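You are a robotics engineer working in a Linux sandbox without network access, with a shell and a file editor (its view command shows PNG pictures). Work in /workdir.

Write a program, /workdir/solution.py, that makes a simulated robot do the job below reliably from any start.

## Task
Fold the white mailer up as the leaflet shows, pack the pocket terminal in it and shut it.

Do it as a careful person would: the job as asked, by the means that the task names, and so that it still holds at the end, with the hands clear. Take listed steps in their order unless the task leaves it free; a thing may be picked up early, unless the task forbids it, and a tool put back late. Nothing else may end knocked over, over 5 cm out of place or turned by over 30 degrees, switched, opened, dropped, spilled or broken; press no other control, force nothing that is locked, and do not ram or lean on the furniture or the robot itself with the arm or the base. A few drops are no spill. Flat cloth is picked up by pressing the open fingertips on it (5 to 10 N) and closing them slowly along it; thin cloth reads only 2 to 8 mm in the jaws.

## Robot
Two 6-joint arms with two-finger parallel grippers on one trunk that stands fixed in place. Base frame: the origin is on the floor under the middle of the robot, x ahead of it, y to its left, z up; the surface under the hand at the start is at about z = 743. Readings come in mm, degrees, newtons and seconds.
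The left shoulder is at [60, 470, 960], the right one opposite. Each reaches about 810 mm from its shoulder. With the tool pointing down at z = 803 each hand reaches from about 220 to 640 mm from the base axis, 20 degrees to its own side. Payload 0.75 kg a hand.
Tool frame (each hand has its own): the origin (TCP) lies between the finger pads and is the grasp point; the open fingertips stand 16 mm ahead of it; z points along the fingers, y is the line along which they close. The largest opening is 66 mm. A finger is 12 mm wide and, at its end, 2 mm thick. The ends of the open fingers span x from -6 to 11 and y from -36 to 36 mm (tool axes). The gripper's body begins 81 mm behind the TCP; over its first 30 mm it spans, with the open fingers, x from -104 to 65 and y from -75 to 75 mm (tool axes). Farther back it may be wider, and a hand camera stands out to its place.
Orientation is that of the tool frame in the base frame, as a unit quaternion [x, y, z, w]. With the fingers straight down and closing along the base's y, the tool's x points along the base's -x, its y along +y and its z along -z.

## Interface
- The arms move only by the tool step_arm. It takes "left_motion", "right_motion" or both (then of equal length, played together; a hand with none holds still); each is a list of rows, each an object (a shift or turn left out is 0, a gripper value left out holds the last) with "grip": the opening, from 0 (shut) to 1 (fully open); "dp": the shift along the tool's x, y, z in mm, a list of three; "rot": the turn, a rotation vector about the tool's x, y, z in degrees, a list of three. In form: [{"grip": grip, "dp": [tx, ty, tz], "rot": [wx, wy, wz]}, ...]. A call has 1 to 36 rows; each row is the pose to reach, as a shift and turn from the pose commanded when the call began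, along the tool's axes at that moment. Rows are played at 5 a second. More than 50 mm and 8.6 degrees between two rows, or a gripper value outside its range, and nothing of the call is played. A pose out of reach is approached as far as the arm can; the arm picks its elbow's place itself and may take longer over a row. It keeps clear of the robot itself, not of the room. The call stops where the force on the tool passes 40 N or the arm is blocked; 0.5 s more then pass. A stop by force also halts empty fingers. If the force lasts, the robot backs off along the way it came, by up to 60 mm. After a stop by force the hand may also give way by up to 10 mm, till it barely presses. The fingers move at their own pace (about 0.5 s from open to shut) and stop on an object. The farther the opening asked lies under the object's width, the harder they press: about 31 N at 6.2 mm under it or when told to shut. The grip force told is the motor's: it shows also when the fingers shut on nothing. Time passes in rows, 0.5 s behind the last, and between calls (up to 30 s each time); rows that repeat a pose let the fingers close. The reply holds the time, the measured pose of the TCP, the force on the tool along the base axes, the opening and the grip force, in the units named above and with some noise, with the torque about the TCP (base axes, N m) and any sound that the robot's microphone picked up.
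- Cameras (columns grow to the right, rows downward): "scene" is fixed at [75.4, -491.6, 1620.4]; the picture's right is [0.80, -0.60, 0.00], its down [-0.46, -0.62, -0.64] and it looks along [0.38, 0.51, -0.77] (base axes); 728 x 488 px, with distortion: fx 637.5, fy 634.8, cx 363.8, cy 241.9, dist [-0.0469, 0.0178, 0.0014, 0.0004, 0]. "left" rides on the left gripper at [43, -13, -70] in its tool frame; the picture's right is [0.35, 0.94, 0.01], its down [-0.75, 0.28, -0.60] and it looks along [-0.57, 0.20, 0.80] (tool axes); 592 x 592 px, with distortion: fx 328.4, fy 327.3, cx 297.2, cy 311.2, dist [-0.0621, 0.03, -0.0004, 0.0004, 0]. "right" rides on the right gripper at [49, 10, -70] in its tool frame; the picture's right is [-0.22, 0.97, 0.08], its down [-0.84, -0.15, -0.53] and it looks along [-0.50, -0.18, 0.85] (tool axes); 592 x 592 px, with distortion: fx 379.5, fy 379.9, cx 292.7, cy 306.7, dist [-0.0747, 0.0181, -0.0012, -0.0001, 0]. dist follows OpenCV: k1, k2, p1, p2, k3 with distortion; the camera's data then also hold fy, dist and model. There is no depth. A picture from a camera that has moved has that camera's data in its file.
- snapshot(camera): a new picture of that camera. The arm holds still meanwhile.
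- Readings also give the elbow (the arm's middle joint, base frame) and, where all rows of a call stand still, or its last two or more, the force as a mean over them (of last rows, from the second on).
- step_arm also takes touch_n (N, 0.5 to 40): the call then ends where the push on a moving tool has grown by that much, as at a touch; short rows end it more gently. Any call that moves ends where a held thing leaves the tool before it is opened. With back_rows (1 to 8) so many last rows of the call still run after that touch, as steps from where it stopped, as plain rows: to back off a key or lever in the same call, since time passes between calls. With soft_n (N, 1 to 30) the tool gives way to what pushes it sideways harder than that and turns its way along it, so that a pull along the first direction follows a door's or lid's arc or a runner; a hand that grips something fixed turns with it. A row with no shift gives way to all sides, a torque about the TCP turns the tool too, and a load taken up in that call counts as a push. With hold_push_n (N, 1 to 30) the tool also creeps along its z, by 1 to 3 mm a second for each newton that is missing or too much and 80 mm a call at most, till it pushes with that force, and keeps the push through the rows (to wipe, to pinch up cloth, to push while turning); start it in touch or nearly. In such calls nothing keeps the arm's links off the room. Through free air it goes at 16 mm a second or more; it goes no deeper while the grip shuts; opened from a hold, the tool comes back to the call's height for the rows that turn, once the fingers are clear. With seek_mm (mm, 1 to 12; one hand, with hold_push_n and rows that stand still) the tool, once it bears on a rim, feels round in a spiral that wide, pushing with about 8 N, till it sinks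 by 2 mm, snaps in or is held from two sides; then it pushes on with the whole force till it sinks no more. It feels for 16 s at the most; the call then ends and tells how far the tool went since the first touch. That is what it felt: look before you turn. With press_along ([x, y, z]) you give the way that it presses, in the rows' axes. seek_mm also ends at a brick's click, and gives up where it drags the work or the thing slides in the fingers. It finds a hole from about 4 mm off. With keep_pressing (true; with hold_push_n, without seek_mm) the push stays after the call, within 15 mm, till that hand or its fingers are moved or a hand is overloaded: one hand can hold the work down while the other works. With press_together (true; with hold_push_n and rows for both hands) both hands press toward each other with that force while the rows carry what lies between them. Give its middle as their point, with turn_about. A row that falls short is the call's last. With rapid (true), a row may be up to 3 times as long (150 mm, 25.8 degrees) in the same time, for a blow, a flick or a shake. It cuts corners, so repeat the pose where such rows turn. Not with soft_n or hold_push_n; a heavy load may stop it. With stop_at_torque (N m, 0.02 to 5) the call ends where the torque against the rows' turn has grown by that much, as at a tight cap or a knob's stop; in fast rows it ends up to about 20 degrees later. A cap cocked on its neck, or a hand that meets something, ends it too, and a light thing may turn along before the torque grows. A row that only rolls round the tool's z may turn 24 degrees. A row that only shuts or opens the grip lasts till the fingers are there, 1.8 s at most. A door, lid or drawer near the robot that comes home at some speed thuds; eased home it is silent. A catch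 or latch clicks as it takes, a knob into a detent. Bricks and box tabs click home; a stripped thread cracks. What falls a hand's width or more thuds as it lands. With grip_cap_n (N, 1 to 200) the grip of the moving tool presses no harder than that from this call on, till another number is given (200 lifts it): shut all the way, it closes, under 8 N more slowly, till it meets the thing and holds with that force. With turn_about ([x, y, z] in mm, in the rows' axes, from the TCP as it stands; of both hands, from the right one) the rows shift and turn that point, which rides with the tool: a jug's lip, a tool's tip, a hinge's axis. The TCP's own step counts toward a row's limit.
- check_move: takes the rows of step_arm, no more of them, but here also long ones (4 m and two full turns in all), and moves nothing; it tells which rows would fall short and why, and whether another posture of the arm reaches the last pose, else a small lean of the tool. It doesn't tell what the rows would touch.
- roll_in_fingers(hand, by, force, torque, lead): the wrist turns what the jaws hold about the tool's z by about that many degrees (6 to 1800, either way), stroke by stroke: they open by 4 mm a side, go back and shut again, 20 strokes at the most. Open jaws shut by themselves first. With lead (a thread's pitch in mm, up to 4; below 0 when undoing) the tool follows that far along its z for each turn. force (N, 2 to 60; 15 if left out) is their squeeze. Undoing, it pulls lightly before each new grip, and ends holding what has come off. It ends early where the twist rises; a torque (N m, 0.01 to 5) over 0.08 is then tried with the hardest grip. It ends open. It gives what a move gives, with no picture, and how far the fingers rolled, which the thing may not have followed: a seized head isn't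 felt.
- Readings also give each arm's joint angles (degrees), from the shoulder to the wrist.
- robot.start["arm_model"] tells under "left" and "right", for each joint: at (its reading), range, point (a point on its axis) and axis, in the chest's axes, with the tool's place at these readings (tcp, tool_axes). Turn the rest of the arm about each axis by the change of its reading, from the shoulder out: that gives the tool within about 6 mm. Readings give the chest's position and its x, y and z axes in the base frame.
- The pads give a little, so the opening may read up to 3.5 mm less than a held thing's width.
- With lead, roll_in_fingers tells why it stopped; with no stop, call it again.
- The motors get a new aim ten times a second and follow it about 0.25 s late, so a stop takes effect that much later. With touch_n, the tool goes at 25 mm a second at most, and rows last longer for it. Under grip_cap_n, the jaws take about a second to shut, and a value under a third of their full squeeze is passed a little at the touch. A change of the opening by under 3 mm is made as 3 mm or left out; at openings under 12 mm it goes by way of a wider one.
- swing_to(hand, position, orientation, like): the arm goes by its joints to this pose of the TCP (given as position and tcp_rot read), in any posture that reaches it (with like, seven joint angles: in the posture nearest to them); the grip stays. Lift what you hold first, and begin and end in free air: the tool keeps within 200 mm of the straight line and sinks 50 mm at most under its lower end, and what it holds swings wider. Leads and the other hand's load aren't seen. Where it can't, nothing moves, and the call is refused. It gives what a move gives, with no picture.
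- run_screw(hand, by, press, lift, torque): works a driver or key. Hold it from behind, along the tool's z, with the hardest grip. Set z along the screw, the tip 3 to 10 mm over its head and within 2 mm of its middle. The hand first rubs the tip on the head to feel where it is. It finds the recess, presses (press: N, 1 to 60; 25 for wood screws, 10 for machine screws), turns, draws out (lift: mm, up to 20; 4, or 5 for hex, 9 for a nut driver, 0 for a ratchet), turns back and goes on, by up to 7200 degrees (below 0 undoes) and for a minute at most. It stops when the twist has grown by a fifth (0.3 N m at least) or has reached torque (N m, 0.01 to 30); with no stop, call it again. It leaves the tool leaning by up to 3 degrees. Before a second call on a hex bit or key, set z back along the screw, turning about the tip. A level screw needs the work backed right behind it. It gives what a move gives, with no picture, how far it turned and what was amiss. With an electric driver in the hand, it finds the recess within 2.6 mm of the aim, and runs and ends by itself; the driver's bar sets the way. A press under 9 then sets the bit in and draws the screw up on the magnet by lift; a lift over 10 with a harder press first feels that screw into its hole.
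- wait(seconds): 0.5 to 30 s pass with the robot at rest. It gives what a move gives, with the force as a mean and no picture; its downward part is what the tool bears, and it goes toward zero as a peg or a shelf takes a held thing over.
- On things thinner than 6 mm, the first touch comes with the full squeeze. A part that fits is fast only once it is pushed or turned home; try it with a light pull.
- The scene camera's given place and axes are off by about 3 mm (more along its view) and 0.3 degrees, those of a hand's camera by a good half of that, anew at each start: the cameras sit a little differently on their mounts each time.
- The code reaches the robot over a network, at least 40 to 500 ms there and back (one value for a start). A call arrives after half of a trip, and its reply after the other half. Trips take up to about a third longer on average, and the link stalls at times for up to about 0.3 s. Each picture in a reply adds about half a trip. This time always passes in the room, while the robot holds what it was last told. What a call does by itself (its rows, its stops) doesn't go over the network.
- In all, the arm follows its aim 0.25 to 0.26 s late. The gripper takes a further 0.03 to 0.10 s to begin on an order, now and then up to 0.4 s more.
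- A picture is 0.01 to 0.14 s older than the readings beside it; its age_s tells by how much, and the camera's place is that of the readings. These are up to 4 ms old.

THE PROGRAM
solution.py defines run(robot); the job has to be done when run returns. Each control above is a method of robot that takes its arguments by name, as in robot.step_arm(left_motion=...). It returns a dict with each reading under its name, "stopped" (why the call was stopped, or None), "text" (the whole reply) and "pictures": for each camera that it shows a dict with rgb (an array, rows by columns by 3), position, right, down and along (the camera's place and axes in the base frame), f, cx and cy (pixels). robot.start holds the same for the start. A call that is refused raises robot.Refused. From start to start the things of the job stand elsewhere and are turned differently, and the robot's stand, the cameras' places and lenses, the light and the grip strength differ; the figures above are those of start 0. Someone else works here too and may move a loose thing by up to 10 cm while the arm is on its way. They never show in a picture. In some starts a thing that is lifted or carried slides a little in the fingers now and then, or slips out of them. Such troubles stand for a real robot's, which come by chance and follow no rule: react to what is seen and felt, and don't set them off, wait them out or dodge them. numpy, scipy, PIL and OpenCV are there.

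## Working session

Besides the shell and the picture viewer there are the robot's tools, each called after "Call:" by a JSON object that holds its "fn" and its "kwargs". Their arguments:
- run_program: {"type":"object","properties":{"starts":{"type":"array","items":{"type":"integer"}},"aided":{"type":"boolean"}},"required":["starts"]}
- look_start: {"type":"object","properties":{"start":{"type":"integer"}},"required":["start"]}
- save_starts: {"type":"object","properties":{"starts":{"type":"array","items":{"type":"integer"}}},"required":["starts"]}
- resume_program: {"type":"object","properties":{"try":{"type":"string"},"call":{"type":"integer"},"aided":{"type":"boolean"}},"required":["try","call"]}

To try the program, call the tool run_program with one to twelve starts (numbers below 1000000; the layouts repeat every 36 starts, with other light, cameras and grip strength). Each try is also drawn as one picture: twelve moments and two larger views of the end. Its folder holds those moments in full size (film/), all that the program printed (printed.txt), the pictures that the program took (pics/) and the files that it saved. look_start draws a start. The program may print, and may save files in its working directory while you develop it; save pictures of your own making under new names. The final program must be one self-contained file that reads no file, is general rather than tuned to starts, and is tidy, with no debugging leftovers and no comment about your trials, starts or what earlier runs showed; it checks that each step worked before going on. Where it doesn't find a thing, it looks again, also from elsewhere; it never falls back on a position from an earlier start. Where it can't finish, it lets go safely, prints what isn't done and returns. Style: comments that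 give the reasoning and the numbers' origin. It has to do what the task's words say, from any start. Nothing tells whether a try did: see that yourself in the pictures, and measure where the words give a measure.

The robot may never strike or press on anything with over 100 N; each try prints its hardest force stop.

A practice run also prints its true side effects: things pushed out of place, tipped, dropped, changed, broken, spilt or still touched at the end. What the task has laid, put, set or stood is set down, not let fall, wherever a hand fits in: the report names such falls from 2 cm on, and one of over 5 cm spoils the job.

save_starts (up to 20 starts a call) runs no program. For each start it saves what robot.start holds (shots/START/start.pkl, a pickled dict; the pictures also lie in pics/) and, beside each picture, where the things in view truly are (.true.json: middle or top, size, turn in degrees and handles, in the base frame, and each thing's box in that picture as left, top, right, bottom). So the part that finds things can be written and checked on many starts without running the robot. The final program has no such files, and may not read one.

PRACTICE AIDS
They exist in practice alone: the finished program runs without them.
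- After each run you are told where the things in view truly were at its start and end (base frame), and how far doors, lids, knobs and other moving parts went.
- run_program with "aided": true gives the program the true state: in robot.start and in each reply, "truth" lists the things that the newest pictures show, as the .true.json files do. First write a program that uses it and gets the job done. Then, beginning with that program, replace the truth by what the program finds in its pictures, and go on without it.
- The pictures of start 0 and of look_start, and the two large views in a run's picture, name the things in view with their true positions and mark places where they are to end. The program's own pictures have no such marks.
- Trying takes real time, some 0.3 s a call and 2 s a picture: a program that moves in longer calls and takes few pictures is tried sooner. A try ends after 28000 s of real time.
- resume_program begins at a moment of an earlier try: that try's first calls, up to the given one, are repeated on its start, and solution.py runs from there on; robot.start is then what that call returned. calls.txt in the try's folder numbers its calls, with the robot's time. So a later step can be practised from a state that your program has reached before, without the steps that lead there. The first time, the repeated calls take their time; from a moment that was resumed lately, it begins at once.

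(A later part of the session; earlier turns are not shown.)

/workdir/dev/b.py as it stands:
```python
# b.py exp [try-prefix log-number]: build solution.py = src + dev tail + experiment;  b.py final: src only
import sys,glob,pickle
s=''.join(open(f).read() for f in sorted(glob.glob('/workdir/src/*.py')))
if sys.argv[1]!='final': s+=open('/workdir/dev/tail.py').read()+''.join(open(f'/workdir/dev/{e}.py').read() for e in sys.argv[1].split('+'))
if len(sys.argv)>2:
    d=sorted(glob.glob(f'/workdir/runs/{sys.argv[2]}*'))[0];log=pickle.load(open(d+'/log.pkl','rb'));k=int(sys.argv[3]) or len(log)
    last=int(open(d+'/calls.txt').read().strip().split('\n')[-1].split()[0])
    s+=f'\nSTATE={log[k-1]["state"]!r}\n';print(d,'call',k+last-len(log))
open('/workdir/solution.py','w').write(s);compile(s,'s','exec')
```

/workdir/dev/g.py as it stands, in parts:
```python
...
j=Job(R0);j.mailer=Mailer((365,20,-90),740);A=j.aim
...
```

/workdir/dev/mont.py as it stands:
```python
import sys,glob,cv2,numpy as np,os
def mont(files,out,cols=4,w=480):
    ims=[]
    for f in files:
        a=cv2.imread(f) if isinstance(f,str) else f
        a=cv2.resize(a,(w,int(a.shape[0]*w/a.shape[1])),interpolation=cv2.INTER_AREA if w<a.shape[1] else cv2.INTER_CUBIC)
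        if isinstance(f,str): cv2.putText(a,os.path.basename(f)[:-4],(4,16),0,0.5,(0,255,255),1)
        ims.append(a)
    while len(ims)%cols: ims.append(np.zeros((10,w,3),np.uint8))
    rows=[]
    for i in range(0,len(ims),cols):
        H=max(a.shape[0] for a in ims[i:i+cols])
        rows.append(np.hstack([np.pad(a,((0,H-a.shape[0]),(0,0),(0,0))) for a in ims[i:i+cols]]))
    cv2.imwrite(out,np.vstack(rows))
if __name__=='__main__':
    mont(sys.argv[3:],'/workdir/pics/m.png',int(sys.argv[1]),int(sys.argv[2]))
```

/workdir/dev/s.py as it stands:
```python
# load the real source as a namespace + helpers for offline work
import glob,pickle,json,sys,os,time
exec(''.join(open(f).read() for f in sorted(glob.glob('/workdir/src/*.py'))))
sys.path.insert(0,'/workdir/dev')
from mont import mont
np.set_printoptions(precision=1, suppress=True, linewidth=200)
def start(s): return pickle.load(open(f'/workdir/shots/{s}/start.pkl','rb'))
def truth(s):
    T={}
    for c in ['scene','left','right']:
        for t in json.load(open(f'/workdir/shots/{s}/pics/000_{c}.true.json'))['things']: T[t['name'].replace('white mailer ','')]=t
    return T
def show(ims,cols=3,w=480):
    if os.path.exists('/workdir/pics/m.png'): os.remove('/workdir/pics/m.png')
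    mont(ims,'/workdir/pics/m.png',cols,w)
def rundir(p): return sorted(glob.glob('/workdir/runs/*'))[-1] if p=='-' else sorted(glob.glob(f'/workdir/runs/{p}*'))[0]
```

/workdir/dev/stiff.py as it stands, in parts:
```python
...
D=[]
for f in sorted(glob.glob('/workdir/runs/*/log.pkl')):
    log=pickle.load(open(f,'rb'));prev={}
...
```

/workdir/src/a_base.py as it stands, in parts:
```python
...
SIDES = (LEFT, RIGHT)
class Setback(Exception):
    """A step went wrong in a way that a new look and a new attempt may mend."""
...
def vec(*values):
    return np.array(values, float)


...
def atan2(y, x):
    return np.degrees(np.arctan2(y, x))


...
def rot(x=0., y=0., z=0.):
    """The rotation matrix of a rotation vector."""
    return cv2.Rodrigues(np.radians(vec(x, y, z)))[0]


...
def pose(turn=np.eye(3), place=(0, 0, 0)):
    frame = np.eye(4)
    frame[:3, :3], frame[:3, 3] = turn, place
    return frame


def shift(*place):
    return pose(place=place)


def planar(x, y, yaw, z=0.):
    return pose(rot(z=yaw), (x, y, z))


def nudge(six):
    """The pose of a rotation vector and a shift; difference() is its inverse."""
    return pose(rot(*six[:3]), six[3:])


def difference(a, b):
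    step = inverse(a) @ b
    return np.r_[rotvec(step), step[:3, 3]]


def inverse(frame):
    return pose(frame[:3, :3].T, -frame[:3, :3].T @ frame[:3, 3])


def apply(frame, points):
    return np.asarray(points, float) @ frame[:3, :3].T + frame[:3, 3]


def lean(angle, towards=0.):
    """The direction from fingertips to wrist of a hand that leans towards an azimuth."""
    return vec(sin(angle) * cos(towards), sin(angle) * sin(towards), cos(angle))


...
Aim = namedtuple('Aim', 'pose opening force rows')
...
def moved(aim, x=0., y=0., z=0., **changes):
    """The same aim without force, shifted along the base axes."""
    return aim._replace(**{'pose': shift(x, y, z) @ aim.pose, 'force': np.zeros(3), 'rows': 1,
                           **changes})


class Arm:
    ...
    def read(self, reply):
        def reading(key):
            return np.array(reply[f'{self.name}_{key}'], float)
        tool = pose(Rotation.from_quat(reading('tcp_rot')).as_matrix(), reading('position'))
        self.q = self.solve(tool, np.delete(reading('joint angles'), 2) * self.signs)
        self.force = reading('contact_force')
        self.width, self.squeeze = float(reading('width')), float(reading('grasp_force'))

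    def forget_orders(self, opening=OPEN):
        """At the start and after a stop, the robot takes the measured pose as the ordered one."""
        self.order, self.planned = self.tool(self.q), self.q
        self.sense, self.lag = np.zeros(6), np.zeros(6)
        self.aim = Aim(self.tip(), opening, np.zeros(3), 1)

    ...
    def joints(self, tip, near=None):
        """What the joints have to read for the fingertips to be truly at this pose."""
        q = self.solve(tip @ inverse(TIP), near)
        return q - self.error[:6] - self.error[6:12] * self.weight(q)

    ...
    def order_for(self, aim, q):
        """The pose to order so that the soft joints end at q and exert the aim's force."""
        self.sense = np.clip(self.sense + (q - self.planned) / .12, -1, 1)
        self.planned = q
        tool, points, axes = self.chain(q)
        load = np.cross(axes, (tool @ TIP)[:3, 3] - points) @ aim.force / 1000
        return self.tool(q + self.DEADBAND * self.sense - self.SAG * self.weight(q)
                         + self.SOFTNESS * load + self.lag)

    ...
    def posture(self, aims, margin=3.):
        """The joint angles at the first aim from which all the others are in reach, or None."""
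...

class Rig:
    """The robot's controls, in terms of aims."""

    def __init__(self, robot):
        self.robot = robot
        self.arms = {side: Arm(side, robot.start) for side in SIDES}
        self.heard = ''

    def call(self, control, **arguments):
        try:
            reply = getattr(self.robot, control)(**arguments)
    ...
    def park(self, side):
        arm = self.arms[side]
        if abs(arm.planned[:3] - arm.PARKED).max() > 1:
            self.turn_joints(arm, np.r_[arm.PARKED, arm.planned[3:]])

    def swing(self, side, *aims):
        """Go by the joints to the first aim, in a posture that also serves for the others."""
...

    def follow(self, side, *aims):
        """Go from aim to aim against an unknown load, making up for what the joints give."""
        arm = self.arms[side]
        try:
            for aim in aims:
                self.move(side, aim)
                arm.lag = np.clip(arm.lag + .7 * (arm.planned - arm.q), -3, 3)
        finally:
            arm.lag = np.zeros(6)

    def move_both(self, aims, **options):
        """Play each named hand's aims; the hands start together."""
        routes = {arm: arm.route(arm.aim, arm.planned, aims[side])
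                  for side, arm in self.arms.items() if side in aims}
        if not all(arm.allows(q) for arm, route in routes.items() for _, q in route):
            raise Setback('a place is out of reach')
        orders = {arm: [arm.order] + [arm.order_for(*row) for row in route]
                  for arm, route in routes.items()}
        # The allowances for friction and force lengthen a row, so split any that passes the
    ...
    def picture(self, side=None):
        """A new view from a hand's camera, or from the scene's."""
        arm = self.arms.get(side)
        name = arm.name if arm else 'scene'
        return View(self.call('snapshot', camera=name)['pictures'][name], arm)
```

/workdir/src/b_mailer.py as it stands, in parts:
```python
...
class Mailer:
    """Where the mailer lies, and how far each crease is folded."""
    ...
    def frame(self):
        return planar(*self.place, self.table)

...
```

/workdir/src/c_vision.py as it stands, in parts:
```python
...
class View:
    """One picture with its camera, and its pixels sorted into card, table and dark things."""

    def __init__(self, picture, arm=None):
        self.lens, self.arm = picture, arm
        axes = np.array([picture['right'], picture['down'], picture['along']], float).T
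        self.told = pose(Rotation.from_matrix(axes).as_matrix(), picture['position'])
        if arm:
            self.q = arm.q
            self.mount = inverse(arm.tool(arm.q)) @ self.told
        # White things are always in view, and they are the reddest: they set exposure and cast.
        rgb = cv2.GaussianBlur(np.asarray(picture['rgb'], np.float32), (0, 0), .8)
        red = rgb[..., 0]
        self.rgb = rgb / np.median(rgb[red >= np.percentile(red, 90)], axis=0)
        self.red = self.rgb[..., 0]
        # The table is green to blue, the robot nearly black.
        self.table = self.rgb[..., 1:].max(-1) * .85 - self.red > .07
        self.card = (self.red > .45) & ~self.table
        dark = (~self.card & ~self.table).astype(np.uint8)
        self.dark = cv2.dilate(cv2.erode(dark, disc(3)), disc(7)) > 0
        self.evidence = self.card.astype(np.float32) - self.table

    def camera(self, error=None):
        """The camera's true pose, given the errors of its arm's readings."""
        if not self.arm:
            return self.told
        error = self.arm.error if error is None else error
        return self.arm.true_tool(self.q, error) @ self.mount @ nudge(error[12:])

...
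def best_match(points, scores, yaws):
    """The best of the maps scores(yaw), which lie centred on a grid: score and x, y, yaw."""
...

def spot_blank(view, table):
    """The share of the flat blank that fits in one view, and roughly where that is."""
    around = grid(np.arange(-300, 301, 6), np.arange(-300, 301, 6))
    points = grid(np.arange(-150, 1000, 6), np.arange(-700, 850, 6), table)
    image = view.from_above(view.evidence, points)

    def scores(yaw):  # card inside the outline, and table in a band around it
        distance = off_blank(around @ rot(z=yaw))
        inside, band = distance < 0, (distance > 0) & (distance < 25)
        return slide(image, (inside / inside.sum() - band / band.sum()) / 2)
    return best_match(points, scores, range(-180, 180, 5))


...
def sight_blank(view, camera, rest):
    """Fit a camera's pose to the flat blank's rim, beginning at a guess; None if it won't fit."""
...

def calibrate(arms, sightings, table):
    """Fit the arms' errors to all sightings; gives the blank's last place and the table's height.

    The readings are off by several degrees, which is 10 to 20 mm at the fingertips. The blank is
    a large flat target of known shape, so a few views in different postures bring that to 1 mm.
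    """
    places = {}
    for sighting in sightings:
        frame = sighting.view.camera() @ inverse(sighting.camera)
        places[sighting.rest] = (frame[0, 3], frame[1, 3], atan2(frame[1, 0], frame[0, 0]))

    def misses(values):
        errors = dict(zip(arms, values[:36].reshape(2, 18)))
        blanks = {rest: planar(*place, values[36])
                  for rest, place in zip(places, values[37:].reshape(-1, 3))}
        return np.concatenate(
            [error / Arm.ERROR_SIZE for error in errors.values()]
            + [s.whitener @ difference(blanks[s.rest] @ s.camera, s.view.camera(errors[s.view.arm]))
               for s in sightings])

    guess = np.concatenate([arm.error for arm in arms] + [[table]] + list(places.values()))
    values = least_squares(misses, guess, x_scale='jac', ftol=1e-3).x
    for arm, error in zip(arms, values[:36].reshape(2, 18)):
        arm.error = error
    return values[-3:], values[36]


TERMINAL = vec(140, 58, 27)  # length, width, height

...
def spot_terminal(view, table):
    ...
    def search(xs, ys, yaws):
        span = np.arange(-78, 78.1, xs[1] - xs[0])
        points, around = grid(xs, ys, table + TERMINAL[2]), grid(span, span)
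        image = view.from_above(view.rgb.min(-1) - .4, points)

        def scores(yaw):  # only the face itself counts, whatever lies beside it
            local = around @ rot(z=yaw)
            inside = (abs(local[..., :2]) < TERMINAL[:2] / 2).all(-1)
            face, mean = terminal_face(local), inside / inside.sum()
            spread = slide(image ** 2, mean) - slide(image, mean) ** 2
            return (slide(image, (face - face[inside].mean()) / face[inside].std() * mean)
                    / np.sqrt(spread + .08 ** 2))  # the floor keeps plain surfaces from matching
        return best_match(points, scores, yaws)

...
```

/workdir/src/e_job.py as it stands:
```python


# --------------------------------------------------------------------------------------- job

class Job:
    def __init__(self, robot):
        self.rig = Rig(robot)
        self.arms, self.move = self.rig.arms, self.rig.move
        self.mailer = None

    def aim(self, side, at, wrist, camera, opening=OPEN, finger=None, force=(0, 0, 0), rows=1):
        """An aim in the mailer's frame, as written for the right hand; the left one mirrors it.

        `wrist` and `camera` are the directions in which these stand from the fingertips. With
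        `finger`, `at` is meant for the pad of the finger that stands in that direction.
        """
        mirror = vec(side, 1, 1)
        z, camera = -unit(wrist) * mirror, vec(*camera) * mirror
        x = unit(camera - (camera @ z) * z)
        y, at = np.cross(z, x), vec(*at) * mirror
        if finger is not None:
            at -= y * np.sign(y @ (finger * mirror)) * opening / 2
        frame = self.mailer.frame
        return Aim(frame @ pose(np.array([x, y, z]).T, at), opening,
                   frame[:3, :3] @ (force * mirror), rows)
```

View /workdir/pics/m.png

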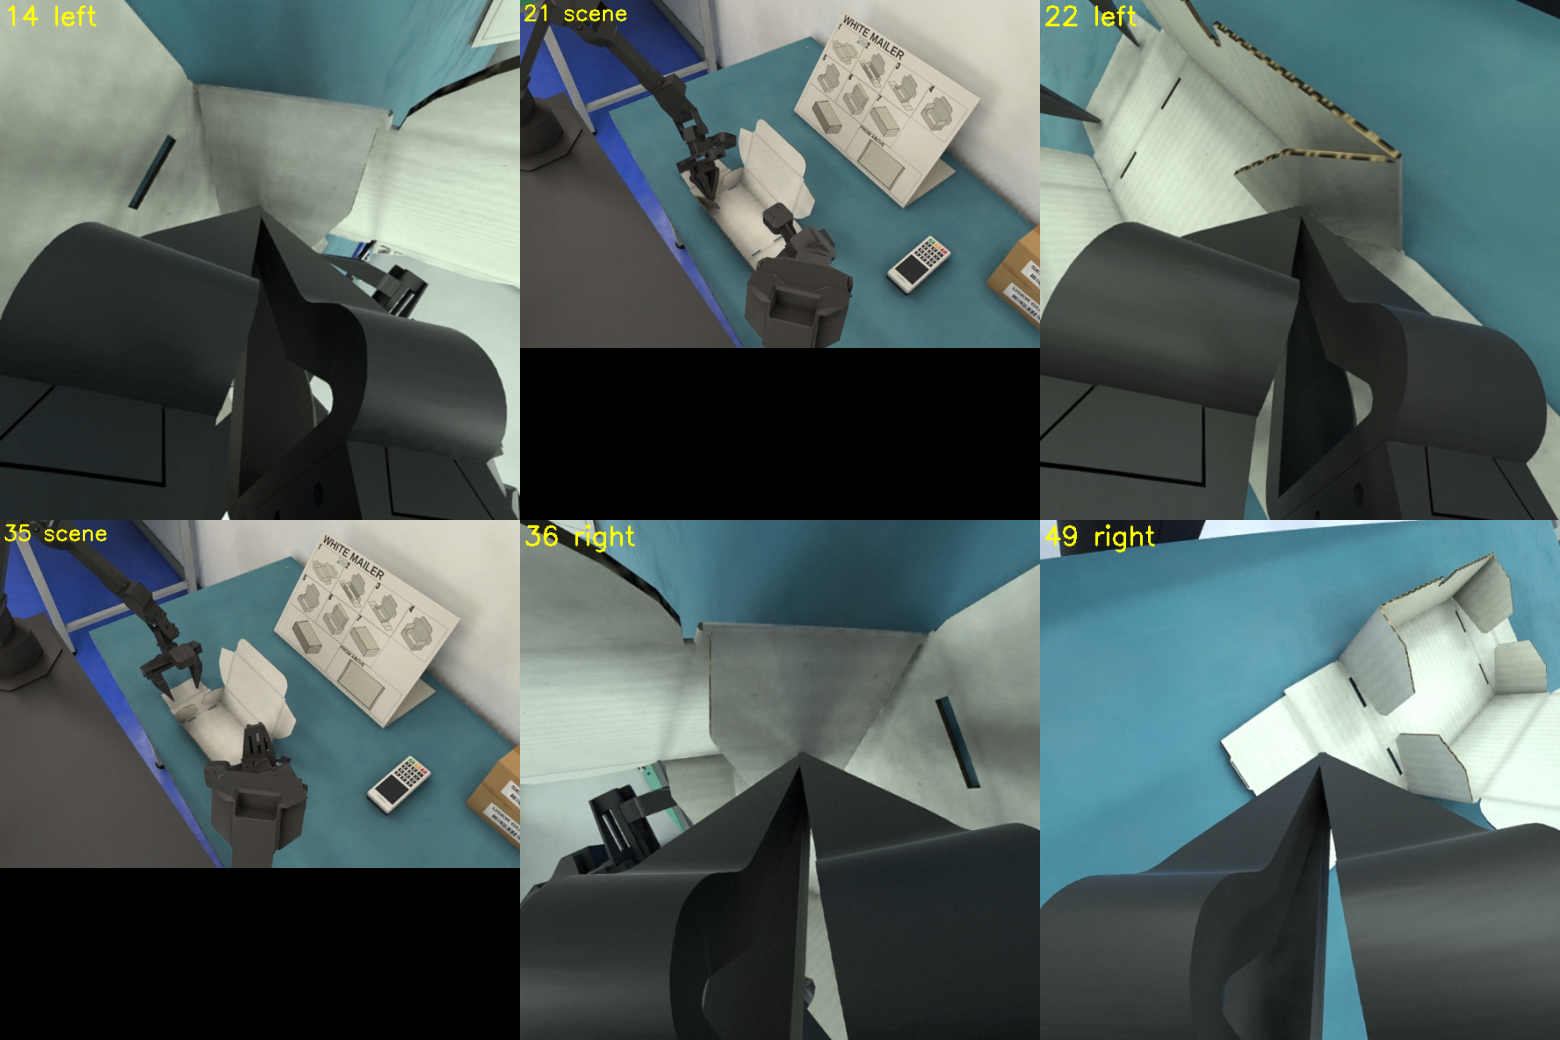

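```bash
cd /workdir/dev && python - <<'E'
from s import *
seen={}
for s in list(range(37))+[73,110,1011,5008,77777]:
    for k,v in truth(s).items():
        if 'now' not in v and k not in seen: seen[k]=v;print(s,v)
for d in sorted(glob.glob('/workdir/runs/*/log.pkl'))[-12:]:
    for l in pickle.load(open(d,'rb')):
        for v in l['r'].get('truth',[]):
            k=v['name'].replace('white mailer ','')
            if 'now' not in v and k not in seen: seen[k]=v;print(d,v)
P=np.array([start(s)['pictures']['scene']['position'] for s in range(36)]);print(P.min(0),P.max(0));print(np.round(P[:,1]))
E
```

```text
0 {'name': 'white mailer', 'centre': [321.0, -31.0, 744.0], 'size': [191.0, 112.0, 2.0], 'yaw': -92.0, 'tilt': 0, 'foot_top_z': [743.0, 745.0], 'box': [563, -3, 605, 122]}
0 {'name': 'pocket terminal', 'centre': [590.0, -297.0, 756.0], 'size': [58.0, 140.0, 27.0], 'yaw': 93.0, 'tilt': 0, 'foot_top_z': [743.0, 770.0], 'box': [350, 323, 436, 444]}
0 {'name': 'white mailer inside', 'top': [325.0, -31.0, 745.0], 'size': [152.0, 86.0], 'yaw': -92.0}
4 {'name': 'aerial frame', 'centre': [365.0, -620.0, 739.0], 'size': [57.0, 113.0, 10.0], 'yaw': -94.0, 'tilt': 0, 'foot_top_z': [734.0, 744.0], 'box': [351, 81, 433, 239]}
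4 {'name': 'stripe reader', 'centre': [400.0, -545.0, 738.0], 'size': [13.0, 17.0, 9.0], 'yaw': -62.0, 'tilt': 0, 'foot_top_z': [734.0, 743.0], 'box': [476, 172, 503, 198]}
4 {'name': 'round speaker', 'centre': [465.0, -556.0, 738.0], 'size': [20.0, 20.0, 8.0], 'yaw': -50.0, 'tilt': 0, 'foot_top_z': [734.0, 742.0]}
4 {'name': 'lower shell', 'centre': [528.0, -740.0, 746.0], 'size': [85.0, 196.0, 25.0], 'yaw': -94.0, 'tilt': 0, 'foot_top_z': [734.0, 759.0], 'box': [255, 260, 356, 415]}
4 {'name': 'tested board', 'centre': [585.0, -616.0, 754.0], 'size': [57.0, 113.0, 11.0], 'yaw': -67.0, 'tilt': 0, 'foot_top_z': [749.0, 760.0], 'box': [381, 327, 474, 412]}
4 {'name': 'board rest', 'centre': [585.0, -616.0, 741.0], 'size': [64.0, 118.0, 15.0], 'yaw': -67.0, 'tilt': 0, 'foot_top_z': [734.0, 749.0], 'box': [373, 313, 474, 384]}
16 {'name': 'mailer leaflet', 'centre': [703.0, 321.0, 874.0], 'size': [420.0, 193.0, 265.0], 'yaw': -84.0, 'tilt': 0, 'foot_top_z': [741.0, 1007.0], 'box': [467, 349, 596, 601]}
110 {'name': 'terminal leaflet', 'centre': [677.0, -769.0, 872.0], 'size': [420.0, 193.0, 265.0], 'yaw': -90.0, 'tilt': 0, 'foot_top_z': [740.0, 1005.0], 'box': [15, 266, 601, 597]}
110 {'name': 'thermal printer', 'centre': [478.0, -919.0, 764.0], 'size': [80.0, 68.0, 48.0], 'yaw': -87.0, 'tilt': 0, 'foot_top_z': [740.0, 788.0], 'box': [-15, 176, 112, 307]}
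110 {'name': 'platen roller', 'centre': [379.0, -916.0, 757.0], 'size': [69.0, 9.0, 9.0], 'yaw': -90.0, 'tilt': 0, 'foot_top_z': [752.0, 761.0], 'box': [-12, 69, 3, 88]}
110 {'name': 'roller rest', 'centre': [379.0, -916.0, 747.0], 'size': [35.0, 33.0, 15.0], 'yaw': -90.0, 'tilt': 0, 'foot_top_z': [740.0, 755.0], 'box': [-13, 83, 7, 113]}
/workdir/runs/040_start0/log.pkl {'name': 'carton of seal labels', 'centre': [738.0, -501.0, 867.0], 'size': [181.0, 115.0, 83.0], 'yaw': -93.0, 'tilt': 0, 'foot_top_z': [825.0, 908.0]}
/workdir/runs/040_start0/log.pkl {'name': 'carton of user guides', 'centre': [737.0, -497.0, 784.0], 'size': [181.0, 115.0, 83.0], 'yaw': -88.0, 'tilt': 0, 'foot_top_z': [743.0, 825.0]}
/workdir/runs/042_start0/log.pkl {'name': 'flat battery', 'centre': [468.0, -536.0, 748.0], 'size': [38.0, 62.0, 10.0], 'yaw': -43.0, 'tilt': 0, 'foot_top_z': [743.0, 752.0]}
[ -662.  -1286.2  1315.6] [ 272.4 1286.5 2180.7]
[ -492.  -376.  -846.   666.   897.   794.   877.   852.   818.  -899.   706.   391.  1120.   436.   751.   474.   883.  -407.   620.   784.   627.   627.  -673.   757. -1286.  -737.   673.   837.
  -590.   591.  -166.  -984.  -680.   831.  1286.    60.]
```

```bash
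cd /workdir
python - <<'E'
import re
p='/workdir/src/a_base.py';s=open(p).read()
# drop follow/lag
i=s.index("    def follow(self");k=s.index("    def move_both(self");s=s[:i]+s[k:]
s=s.replace("        self.sense, self.lag = np.zeros(6), np.zeros(6)\n","        self.sense = np.zeros(6)  # which way each joint last moved\n").replace("+ self.SOFTNESS * load + self.lag)","+ self.SOFTNESS * load)")
s=s.replace('''class Rig:
    """The robot's controls, in terms of aims."""
''','''class Stand:
    """What carries the scene camera: an arm without joints."""

    ERROR_SIZE = vec(.3, .3, .3, 3, 3, 5)
    name, q = 'scene', None

    def __init__(self):
        self.error = np.zeros(6)

    @staticmethod
    def true_tool(*_):
        return np.eye(4)

    tool = true_tool


class Rig:
    """The robot's controls, in terms of aims."""
''').replace("        self.heard = ''\n","        self.stand = Stand()\n        self.heard = ''\n")
s=s.replace('''        arm = self.arms.get(side)
        name = arm.name if arm else 'scene'
        return View(self.call('snapshot', camera=name)['pictures'][name], arm)''','''        arm = self.arms.get(side, self.stand)
        return View(self.call('snapshot', camera=arm.name)['pictures'][arm.name], arm)''')
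open(p,'w').write(s)
p='/workdir/src/c_vision.py';s=open(p).read()
s=s.replace('''    def __init__(self, picture, arm=None):
        self.lens, self.arm = picture, arm
        axes = np.array([picture['right'], picture['down'], picture['along']], float).T
        self.told = pose(Rotation.from_matrix(axes).as_matrix(), picture['position'])
        if arm:
            self.q = arm.q
            self.mount = inverse(arm.tool(arm.q)) @ self.told
''','''    def __init__(self, picture, arm):
        self.lens, self.arm, self.q = picture, arm, arm.q
        axes = np.array([picture['right'], picture['down'], picture['along']], float).T
        self.mount = inverse(arm.tool(arm.q)) @ pose(Rotation.from_matrix(axes).as_matrix(),
                                                     picture['position'])
''').replace('''        if not self.arm:
            return self.told
''','').replace("nudge(error[12:])","nudge(error[-6:])")
i=s.index("def calibrate(");k=s.index("TERMINAL = vec")
s=s[:i]+'''def calibrate(arms, sightings, table):
    """Fit the arms' errors to all sightings; gives the blank's last place and the table's height.

    The readings are off by several degrees, which is 10 to 20 mm at the fingertips. The blank is
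    a large flat target of known shape, so a few views in different postures bring that to 1 mm.
    """
    places = {s.rest: place_of(s.view.camera() @ inverse(s.camera)) for s in sightings}
    guess = [arm.error for arm in arms] + list(places.values()) + [[table]]
    cuts = np.cumsum([len(part) for part in guess])

    def misses(values):
        parts = dict(zip(arms + list(places), np.split(values, cuts)))
        return np.concatenate(
            [parts[arm] / arm.ERROR_SIZE for arm in arms]
            + [s.whitener @ difference(planar(*parts[s.rest], values[-1]) @ s.camera,
                                       s.view.camera(parts[s.view.arm])) for s in sightings])

    fit = least_squares(misses, np.concatenate(guess), x_scale='jac', ftol=1e-3)
    if abs(fit.fun).max() > 12:
        raise Setback('the views of the blank disagree')
    for arm, error in zip(arms, np.split(fit.x, cuts)):
        arm.error = error
    return fit.x[-4:-1], fit.x[-1]


'''+s[k:]
s=s.replace('''def spot_blank(view, table):
    """The share of the flat blank that fits in one view, and roughly where that is."""''','''def spot_blank(view, table, yaws=range(-180, 180, 5)):
    """The share of the flat blank that fits in one view, and roughly where that is."""''').replace("    return best_match(points, scores, range(-180, 180, 5))","    return best_match(points, scores, yaws)")
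open(p,'w').write(s)
p='/workdir/src/a_base.py';s=open(p).read()
s=s.replace('''def nudge(six):''','''def place_of(frame):
    """The x, y and yaw of a level pose; planar() is its inverse."""
    return vec(frame[0, 3], frame[1, 3], atan2(frame[1, 0], frame[0, 0]))


def nudge(six):''');open(p,'w').write(s)
E
cat > dev/x.py <<'E'
LOOKS=[((8,0),(0,-1,0)),((40,-10),(0,0,1)),((30,20),(0,1,0)),((50,35),(0,0,1)),((45,-20),(0,-1,0)),((20,0),(1,0,0)),((5,-40),(-1,0,0))]
def look_aim(j,s,w,c,dist=200):
    m=j.mailer;keep=m.place;m.place=vec(*apply(m.frame,(0,45,0))[:2],-90)
    a=j.aim(s,(0,0,0),lean(*w),c);m.place=keep
    return a._replace(pose=a.pose@shift(36,0,-dist))
def main(j):
    for s in SIDES: j.rig.park(s)
    v=j.rig.picture();sc,p=spot_blank(v,740);j.mailer=m=Mailer(p,740);print(sc,p)
    S=[sight_blank(v,inverse(m.frame)@v.camera(),0)]
    for s in SIDES:
        for w,c in LOOKS:
            a=look_aim(j,s,w,c)
            if j.arms[s].posture([a]) is None: print('no',s,w);continue
            j.rig.swing(s,a);v=j.rig.picture(s);sc,p=spot_blank(v,740,m.place[2]+np.arange(-12,13,4))
            S.append(sight_blank(v,inverse(planar(*p,740))@v.camera(),0))
        if s==1:
            for x,y in((400,-130),(400,-330)):
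                j.rig.swing(s,Aim(pose(rot(z=180)@rot(180)@rot(y=-5),(x,y,1010)),66,np.zeros(3),1));j.rig.picture(s)
        j.rig.park(s)
    print([s is not None for s in S])
    print(calibrate([*j.arms.values(),j.rig.stand],[s for s in S if s],740),TRUTH['white mailer']['centre'])
E
cd dev && python - <<'E'
from g import *
exec(open('x.py').read())
for p in((321,-31,-92),(397,310,-84),(360,25,-90),(255,202,-83)):
    j.mailer.place=vec(*p);print(p)
    for w,c in LOOKS: print('  ',w,c,[None if q is None else np.round(q) for q in(j.arms[s].posture([look_aim(j,s,w,c)]) for s in SIDES)])
print(j.arms[1].posture([Aim(pose(rot(z=180)@rot(180)@rot(y=-5),(400,-130,1010)),66,np.zeros(3),1)]),(rot(z=180)@rot(180)@rot(y=-5))@vec(-.26,0,.95))
E
```

```text
(321, -31, -92)
   (8, 0) (0, -1, 0) [array([-58.,  35.,  58.,  -4.,  80., -58.]), array([54., 23., 78.,  5., 72., 53.])]
   (40, -10) (0, 0, 1) [array([ -45.,   12.,  111.,  -45.,   31., -111.]), array([ 37.,   5., 120.,  51.,  34.,  99.])]
   (30, 20) (0, 1, 0) [array([-37.,  36.,  69., -31.,  69., 155.]), array([  31.,   28.,   81.,   32.,   68., -163.])]
   (50, 35) (0, 0, 1) [array([-29.,  46.,  62., -50.,  83., -72.]), array([22., 40., 73., 49., 84., 64.])]
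   (45, -20) (0, -1, 0) [array([ -53.,    6.,  132., -100.,   12.,   37.]), array([ 44.,  -1., 143.,  99.,  18., -43.])]
   (20, 0) (1, 0, 0) [array([-47.,  22.,  87., -16.,  57.,  50.]), array([ 41.,  14., 100.,  18.,  55., -58.])]
   (5, -40) (-1, 0, 0) [None, array([ 57.,  36.,  56.,  -1.,  83., 147.])]
(397, 310, -84)
   (8, 0) (0, -1, 0) [array([-16.,   4., 106.,  -8.,  68., -13.]), None]
   (40, -10) (0, 0, 1) [array([ 14.,   8., 116., -44.,  67., -64.]), None]
   (30, 20) (0, 1, 0) [array([   4.,   30.,   78.,  -27.,   86., -168.]), None]
   (50, 35) (0, 0, 1) [array([  9.,  50.,  54., -36., 111., -48.]), None]
   (45, -20) (0, -1, 0) [array([ 25.,   4., 136., -54.,  60.,  56.]), array([64., 54., 48.,  7., 34., 65.])]
   (20, 0) (1, 0, 0) [array([  3.,  10., 105., -22.,  68., 101.]), None]
   (5, -40) (-1, 0, 0) [array([ -24.,    9.,   98.,   -2.,   68., -113.]), None]
(360, 25, -90)
   (8, 0) (0, -1, 0) [array([-51.,  30.,  68.,  -5.,  76., -50.]), array([54., 40., 51.,  5., 83., 54.])]
   (40, -10) (0, 0, 1) [array([-34.,  11., 112., -49.,  37., -99.]), array([ 40.,  16., 105.,  45.,  35., 108.])]
   (30, 20) (0, 1, 0) [array([-29.,  36.,  68., -31.,  73., 162.]), array([  34.,   42.,   57.,   30.,   75., -155.])]
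   (50, 35) (0, 0, 1) [array([-21.,  49.,  57., -48.,  90., -69.]), array([26., 54., 46., 49., 90., 76.])]
   (45, -20) (0, -1, 0) [array([-39.,   4., 136., -90.,  21.,  37.]), array([ 47.,   9., 128.,  88.,  16., -30.])]
   (20, 0) (1, 0, 0) [array([-38.,  20.,  90., -18.,  59.,  60.]), array([ 43.,  26.,  81.,  17.,  61., -54.])]
   (5, -40) (-1, 0, 0) [array([ -54.,   45.,   40.,    0.,   90., -144.]), None]
(255, 202, -83)
   (8, 0) (0, -1, 0) [array([-45.,  -9., 121.,  -6.,  62., -42.]), None]
   (40, -10) (0, 0, 1) [array([ -7., -18., 146., -51.,  52., -74.]), array([ 66.,  30.,  81.,  18.,  31., 153.])]
   (30, 20) (0, 1, 0) [array([-12.,   7., 115., 148., -67.,   6.]), None]
   (50, 35) (0, 0, 1) [array([ -3.,  23., 104., -40.,  87., -42.]), array([47., 65., 25., 49., 81., 98.])]
   (45, -20) (0, -1, 0) [array([  4., -29., 167., -64.,  49.,  46.]), array([ 75.,  25., 102., -24.,   9., 103.])]
   (20, 0) (1, 0, 0) [array([-20., -12., 132., -23.,  56.,  82.]), array([ 65.,  46.,  44.,   9.,  71., -27.])]
   (5, -40) (-1, 0, 0) [array([ -51.,    1.,  110.,    0.,   65., -141.]), None]
[46.4 22.5 65.4 -3.6 88.6 46.3] [ 0.3  0.  -0.9]
```

```bash
cd /workdir && python - <<'E'
p='/workdir/dev/x.py';s=open(p).read()
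s=s.replace("""            if j.arms[s].posture([a]) is None: print('no',s,w);continue
""","""            for k in range(12):
                if j.arms[s].posture([a],8) is None: a=moved(a,-10,-40*s)
""").replace("((8,0),(0,-1,0)),((40,-10),(0,0,1)),((30,20),(0,1,0)),((50,35),(0,0,1)),((45,-20),(0,-1,0)),((20,0),(1,0,0)),((5,-40),(-1,0,0))","((20,0),(1,0,0)),((45,-20),(0,-1,0)),((8,0),(0,-1,0)),((50,35),(0,0,1)),((40,-10),(0,0,1)),((10,-40),(-1,0,0))")
open(p,'w').write(s)
E
sed -i "/setdefault('lag'/d" dev/tail.py; python dev/b.py x
```

```text
(no output)
```

Call:
{"fn": "run_program", "kwargs": {"starts": [1,13,24,32], "aided": true}}

```text
start 1: the program ran to its end; ended at 62 s after 39 calls; force stops 0; side effects: none; picture: runs/046_start1/film.png
truly, at the start (base frame, mm): white mailer middle [397.0, 310.0, 739.0], turned -84.0 degrees; pocket terminal middle [419.0, -98.0, 752.0], turned -144.0 degrees; white mailer inside top [401.0, 310.0, 740.0], turned -84.0 degrees; white mailer right front ear middle [329.0, 184.0, 739.0], turned to -0.0 degrees (shut 90.0, open 0.0); white mailer right inner wall middle [415.0, 132.0, 739.0], turned to 0.0 degrees (shut 90.0, open 0.0); white mailer right wall top middle [412.0, 160.0, 739.0], turned to 0.0 degrees (shut 90.0, open 0.0); white mailer right outer wall middle [409.0, 188.0, 739.0], turned to 0.0 degrees (shut 90.0, open 0.0); white mailer front wall middle [315.0, 301.0, 739.0], turned to 0.0 degrees (shut 90.0, open 0.0); white mailer right back ear middle [489.0, 201.0, 739.0], turned to 0.0 degrees (shut 90.0, open 0.0); white mailer left front ear middle [304.0, 418.0, 739.0], turned to -0.0 degrees (shut 90.0, open 0.0); white mailer left outer wall middle [384.0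, 431.0, 739.0], turned to 0.0 degrees (shut 90.0, open 0.0); white mailer left wall top middle [381.0, 459.0, 739.0], turned to 0.0 degrees (shut 90.0, open 0.0); white mailer left inner wall middle [378.0, 487.0, 739.0], turned to 0.0 degrees (shut 90.0, open 0.0); white mailer back wall middle [478.0, 318.0, 739.0], turned to -0.0 degrees (shut 90.0, open 0.0); white mailer left back ear middle [464.0, 435.0, 739.0], turned to 0.0 degrees (shut 90.0, open 0.0); white mailer right lid wing middle [572.0, 221.0, 739.0], turned to 0.0 degrees (shut 90.0, open 0.0)
truly, at the end (base frame, mm): white mailer middle [397.0, 310.0, 739.0], turned -84.0 degrees; pocket terminal middle [419.0, -98.0, 752.0], turned -144.0 degrees; white mailer inside top [401.0, 310.0, 740.0], turned -84.0 degrees; aerial frame middle [460.0, -442.0, 743.0], turned -31.0 degrees; white mailer left back ear middle [464.0, 435.0, 739.0], turned to 0.0 degrees (shut 90.0, open 0.0); white mailer left wall top middle [381.0, 459.0, 739.0], turned to 0.0 degrees (shut 90.0, open 0.0); white mailer left outer wall middle [384.0, 431.0, 739.0], turned to 0.0 degrees (shut 90.0, open 0.0); white mailer left inner wall middle [378.0, 487.0, 739.0], turned to 0.0 degrees (shut 90.0, open 0.0); round speaker middle [424.0, -347.0, 742.0], turned -118.0 degrees; white mailer left lid wing middle [550.0, 433.0, 739.0], turned to 0.0 degrees (shut 90.0, open 0.0); white mailer left front ear middle [304.0, 418.0, 739.0], turned to -0.0 degrees (shut 90.0, open 0.0); white mailer back wall middle [478.0, 318.0, 739.0], turned to -0.0 degrees (shut 90.0, open 0.0); lower shell middle [541.0, -560.0, 751.0], turned -75.0 degrees; white mailer lid middle [559.0, 326.0, 739.0], turned to -0.0 degrees (shut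 90.0, open 0.0); white mailer front wall middle [315.0, 301.0, 739.0], turned to 0.0 degrees (shut 90.0, open 0.0); tested board middle [622.0, -419.0, 758.0], turned -115.0 degrees
truly, parts that move: white mailer right front ear turns from 90 (shut) to 0 (open) degrees: -0 at the start, -0 to -0 on the way, -0 at the end; white mailer right inner wall turns from 90 (shut) to 0 (open) degrees: 0 at the start, 0 to 0 on the way, 0 at the end; white mailer right wall top turns from 90 (shut) to 0 (open) degrees: 0 at the start, 0 to 0 on the way, 0 at the end; white mailer right outer wall turns from 90 (shut) to 0 (open) degrees: 0 at the start, 0 to 0 on the way, 0 at the end; white mailer front wall turns from 90 (shut) to 0 (open) degrees: 0 at the start, 0 to 0 on the way, 0 at the end; white mailer right back ear turns from 90 (shut) to 0 (open) degrees: 0 at the start, 0 to 0 on the way, 0 at the end; white mailer left front ear turns from 90 (shut) to 0 (open) degrees: -0 at the start, -0 to -0 on the way, -0 at the end; white mailer left outer wall turns from 90 (shut) to 0 (open) degrees: 0 at the start, 0 to 0 on the way, 0 at the end
0.8396714329719543 [390. 320. -85.]
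[True, True, True, True, True, True, True, True, True, False, True, True, False]
(array([398.4, 313.2, -83.8]), np.float64(739.1125832042584)) [397.0, 310.0, 739.0]

start 13: the program ran to its end; ended at 68 s after 45 calls; force stops 0; side effects: none; picture: runs/046_start13/film.png
truly, at the start (base frame, mm): white mailer middle [278.0, 50.0, 732.0], turned -106.0 degrees; pocket terminal middle [392.0, -216.0, 745.0], turned 18.0 degrees; white mailer inside top [282.0, 49.0, 733.0], turned -106.0 degrees; white mailer left back ear middle [388.0, 142.0, 732.0], turned to 0.0 degrees (shut 90.0, open 0.0); white mailer left outer wall middle [311.0, 168.0, 732.0], turned to 0.0 degrees (shut 90.0, open 0.0); white mailer left wall top middle [319.0, 195.0, 732.0], turned to 0.0 degrees (shut 90.0, open 0.0); white mailer left lid wing middle [466.0, 108.0, 732.0], turned to 0.0 degrees (shut 90.0, open 0.0); white mailer left inner wall middle [327.0, 222.0, 732.0], turned to 0.0 degrees (shut 90.0, open 0.0); white mailer back wall middle [357.0, 28.0, 732.0], turned to -0.0 degrees (shut 90.0, open 0.0); white mailer lid middle [435.0, 6.0, 732.0], turned to -0.0 degrees (shut 90.0, open 0.0); white mailer left front ear middle [233.0, 186.0, 732.0], turned to -0.0 degrees (shut 90.0, open 0.0); white mailer right lid wing middle [408.0, -98.0, 732.0], turned to 0.0 degrees (shut 90.0, open 0.0); white mailer right back ear middle [323.0, -85.0, 732.0], turned to 0.0 degrees (shut 90.0, open 0.0); white mailer tuck flap middle [509.0, -16.0, 732.0], turned to -0.0 degrees (shut 90.0, open 0.0); white mailer front wall middle [199.0, 73.0, 732.0], turned to 0.0 degrees (shut 90.0, open 0.0); white mailer right inner wall middle [229.0, -121.0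, 732.0], turned to 0.0 degrees (shut 90.0, open 0.0)
truly, at the end (base frame, mm): white mailer middle [278.0, 50.0, 732.0], turned -106.0 degrees; pocket terminal middle [392.0, -216.0, 745.0], turned 18.0 degrees; white mailer inside top [282.0, 49.0, 733.0], turned -106.0 degrees; round speaker middle [364.0, -502.0, 735.0], turned -92.0 degrees; flat battery middle [499.0, -501.0, 736.0], turned -106.0 degrees; stripe reader middle [286.0, -586.0, 736.0], turned -111.0 degrees; tested board middle [477.0, -620.0, 751.0], turned -98.0 degrees; board rest middle [477.0, -620.0, 738.0], turned -98.0 degrees; aerial frame middle [313.0, -672.0, 736.0], turned -64.0 degrees; carton of seal labels middle [734.0, -436.0, 857.0], turned -108.0 degrees; white mailer left inner wall middle [327.0, 222.0, 732.0], turned to 0.0 degrees (shut 90.0, open 0.0); lower shell middle [378.0, -767.0, 744.0], turned -73.0 degrees; white mailer left wall top middle [319.0, 195.0, 732.0], turned to 0.0 degrees (shut 90.0, open 0.0); carton of user guides middle [735.0, -432.0, 773.0], turned -103.0 degrees
truly, parts that move: white mailer left back ear turns from 90 (shut) to 0 (open) degrees: 0 at the start, 0 to 0 on the way, 0 at the end; white mailer left outer wall turns from 90 (shut) to 0 (open) degrees: 0 at the start, 0 to 0 on the way, 0 at the end; white mailer left wall top turns from 90 (shut) to 0 (open) degrees: 0 at the start, 0 to 0 on the way, 0 at the end; white mailer left lid wing turns from 90 (shut) to 0 (open) degrees: 0 at the start, 0 to 0 on the way, 0 at the end; white mailer left inner wall turns from 90 (shut) to 0 (open) degrees: 0 at the start, 0 to 0 on the way, 0 at the end; white mailer back wall turns from 90 (shut) to 0 (open) degrees: -0 at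 the start, -0 to -0 on the way, -0 at the end; white mailer lid turns from 90 (shut) to 0 (open) degrees: -0 at the start, -0 to -0 on the way, -0 at the end; white mailer left front ear turns from 90 (shut) to 0 (open) degrees: -0 at the start, -0 to -0 on the way, -0 at the end
0.686240553855896 [ 276.   56. -105.]
[True, True, True, True, True, True, True, True, True, True, True, True, True]
(array([ 280.5,   50.1, -105.9]), np.float64(730.6971317212809)) [278.0, 50.0, 732.0]

start 24: the program ran to its end; ended at 61 s after 45 calls; force stops 0; side effects: none; picture: runs/046_start24/film.png
truly, at the start (base frame, mm): white mailer middle [320.0, 55.0, 746.0], turned -129.0 degrees; pocket terminal middle [376.0, -177.0, 760.0], turned -89.0 degrees; white mailer inside top [323.0, 53.0, 747.0], turned -129.0 degrees; white mailer left outer wall middle [397.0, 150.0, 746.0], turned to -0.0 degrees (shut 90.0, open 0.0); white mailer front wall middle [256.0, 107.0, 746.0], turned to 0.0 degrees (shut 90.0, open 0.0); white mailer left front ear middle [331.0, 197.0, 746.0], turned to -0.0 degrees (shut 90.0, open 0.0); white mailer left wall top middle [414.0, 172.0, 746.0], turned to -0.0 degrees (shut 90.0, open 0.0); white mailer back wall middle [383.0, 3.0, 746.0], turned to -0.0 degrees (shut 90.0, open 0.0); white mailer left back ear middle [456.0, 96.0, 746.0], turned to -0.0 degrees (shut 90.0, open 0.0); white mailer left inner wall middle [432.0, 193.0, 746.0], turned to -0.0 degrees (shut 90.0, open 0.0); white mailer right lid wing middle [381.0, -132.0, 746.0], turned to -0.1 degrees (shut 90.0, open 0.0); white mailer right outer wall middle [243.0, -40.0, 746.0], turned to -0.0 degrees (shut 90.0, open 0.0); white mailer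 right back ear middle [308.0, -87.0, 746.0], turned to -0.0 degrees (shut 90.0, open 0.0); white mailer lid middle [446.0, -48.0, 746.0], turned to -0.0 degrees (shut 90.0, open 0.0); white mailer left lid wing middle [515.0, 34.0, 746.0], turned to -0.0 degrees (shut 90.0, open 0.0); white mailer tuck flap middle [507.0, -97.0, 746.0], turned to 0.0 degrees (shut 90.0, open 0.0)
truly, at the end (base frame, mm): white mailer middle [320.0, 55.0, 746.0], turned -129.0 degrees; pocket terminal middle [376.0, -177.0, 760.0], turned -89.0 degrees; white mailer inside top [323.0, 53.0, 747.0], turned -129.0 degrees; tested board middle [453.0, -510.0, 766.0], turned -46.0 degrees; round speaker middle [376.0, -480.0, 749.0], turned -58.0 degrees; flat battery middle [405.0, -427.0, 750.0], turned -127.0 degrees; board rest middle [453.0, -510.0, 752.0], turned -46.0 degrees; aerial frame middle [295.0, -571.0, 750.0], turned -75.0 degrees; stripe reader middle [246.0, -449.0, 750.0], turned -112.0 degrees; carton of seal labels middle [693.0, -395.0, 872.0], turned -37.0 degrees; lower shell middle [352.0, -716.0, 759.0], turned -79.0 degrees; white mailer left inner wall middle [432.0, 193.0, 746.0], turned to -0.0 degrees (shut 90.0, open 0.0); white mailer left front ear middle [331.0, 197.0, 746.0], turned to -0.0 degrees (shut 90.0, open 0.0); carton of user guides middle [690.0, -393.0, 788.0], turned -32.0 degrees; white mailer left wall top middle [414.0, 172.0, 746.0], turned to -0.0 degrees (shut 90.0, open 0.0); white mailer left outer wall middle [397.0, 150.0, 746.0], turned to -0.0 degrees (shut 90.0, open 0.0)
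truly, parts that move: white mailer left outer wall turns from 90 (shut) to 0 (open) degrees: -0 at the start, -0 to -0 on the way, -0 at the end; white mailer front wall turns from 90 (shut) to 0 (open) degrees: 0 at the start, 0 to 0 on the way, 0 at the end; white mailer left front ear turns from 90 (shut) to 0 (open) degrees: -0 at the start, -0 to -0 on the way, -0 at the end; white mailer left wall top turns from 90 (shut) to 0 (open) degrees: -0 at the start, -0 to -0 on the way, -0 at the end; white mailer back wall turns from 90 (shut) to 0 (open) degrees: -0 at the start, -0 to -0 on the way, -0 at the end; white mailer left back ear turns from 90 (shut) to 0 (open) degrees: -0 at the start, -0 to -0 on the way, -0 at the end; white mailer left inner wall turns from 90 (shut) to 0 (open) degrees: -0 at the start, -0 to -0 on the way, -0 at the end; white mailer right lid wing turns from 90 (shut) to 0 (open) degrees: -0.1 at the start, -0.1 to -0.1 on the way, -0.1 at the end
0.4201207458972931 [ 336.   74. -125.]
[True, True, True, True, True, True, True, True, True, True, True, True, True]
(array([ 321.9,   51.8, -129.3]), np.float64(746.7925727260939)) [320.0, 55.0, 746.0]

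start 32: the program ran to its end; ended at 50 s after 40 calls; force stops 0; side effects: none; picture: runs/046_start32/film.png
truly, at the start (base frame, mm): white mailer middle [433.0, 206.0, 733.0], turned -66.0 degrees; pocket terminal middle [641.0, -107.0, 746.0], turned -89.0 degrees; white mailer inside top [437.0, 208.0, 734.0], turned -66.0 degrees; lower shell middle [371.0, -654.0, 745.0], turned -115.0 degrees; tested board middle [523.0, -557.0, 752.0], turned -63.0 degrees; white mailer left front ear middle [312.0, 282.0, 733.0], turned to -0.0 degrees (shut 90.0, open 0.0); board rest middle [523.0, -557.0, 739.0], turned -63.0 degrees; white mailer front wall middle [358.0, 174.0, 733.0], turned to 0.0 degrees (shut 90.0, open 0.0); white mailer left outer wall middle [385.0, 318.0, 733.0], turned to 0.0 degrees (shut 90.0, open 0.0); aerial frame middle [314.0, -477.0, 738.0], turned -87.0 degrees; white mailer left wall top middle [373.0, 344.0, 733.0], turned to 0.0 degrees (shut 90.0, open 0.0); white mailer left inner wall middle [362.0, 370.0, 733.0], turned to 0.0 degrees (shut 90.0, open 0.0); white mailer left back ear middle [460.0, 346.0, 733.0], turned to 0.0 degrees (shut 90.0, open 0.0); white mailer back wall middle [509.0, 239.0, 733.0], turned to -0.0 degrees (shut 90.0, open 0.0); white mailer right front ear middle [406.0, 66.0, 733.0], turned to -0.0 degrees (shut 90.0, open 0.0); stripe reader middle [353.0, -396.0, 737.0], turned -117.0 degrees
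truly, at the end (base frame, mm): white mailer middle [433.0, 206.0, 733.0], turned -66.0 degrees; pocket terminal middle [641.0, -107.0, 746.0], turned -89.0 degrees; white mailer inside top [437.0, 208.0, 734.0], turned -66.0 degrees; aerial frame middle [314.0, -477.0, 738.0], turned -87.0 degrees; stripe reader middle [353.0, -396.0, 737.0], turned -117.0 degrees; round speaker middle [410.0, -388.0, 737.0], turned -128.0 degrees; white mailer left inner wall middle [362.0, 370.0, 733.0], turned to 0.0 degrees (shut 90.0, open 0.0); flat battery middle [502.0, -414.0, 737.0], turned -66.0 degrees; tested board middle [523.0, -557.0, 752.0], turned -63.0 degrees; white mailer left back ear middle [460.0, 346.0, 733.0], turned to 0.0 degrees (shut 90.0, open 0.0); white mailer left wall top middle [373.0, 344.0, 733.0], turned to 0.0 degrees (shut 90.0, open 0.0); board rest middle [523.0, -557.0, 739.0], turned -63.0 degrees; white mailer left outer wall middle [385.0, 318.0, 733.0], turned to 0.0 degrees (shut 90.0, open 0.0); white mailer left lid wing middle [542.0, 370.0, 733.0], turned to 0.0 degrees (shut 90.0, open 0.0); lower shell middle [371.0, -654.0, 745.0], turned -115.0 degrees; white mailer left front ear middle [312.0, 282.0, 733.0], turned to -0.0 degrees (shut 90.0, open 0.0)
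truly, parts that move: white mailer left front ear turns from 90 (shut) to 0 (open) degrees: -0 at the start, -0 to -0 on the way, -0 at the end; white mailer front wall turns from 90 (shut) to 0 (open) degrees: 0 at the start, 0 to 0 on the way, 0 at the end; white mailer left outer wall turns from 90 (shut) to 0 (open) degrees: 0 at the start, 0 to 0 on the way, 0 at the end; white mailer left wall top turns from 90 (shut) to 0 (open) degrees: 0 at the start, 0 to 0 on the way, 0 at the end; white mailer left inner wall turns from 90 (shut) to 0 (open) degrees: 0 at the start, 0 to 0 on the way, 0 at the end; white mailer left back ear turns from 90 (shut) to 0 (open) degrees: 0 at the start, 0 to 0 on the way, 0 at the end; white mailer back wall turns from 90 (shut) to 0 (open) degrees: -0 at the start, -0 to -0 on the way, -0 at the end; white mailer right front ear turns from 90 (shut) to 0 (open) degrees: -0 at the start, -0 to -0 on the way, -0 at the end
0.9121866226196289 [426. 200. -65.]
[True, True, True, True, True, True, True, True, True, True, True, True, True]
(array([434.1, 209.4, -66.4]), np.float64(732.151607735838)) [433.0, 206.0, 733.0]
```

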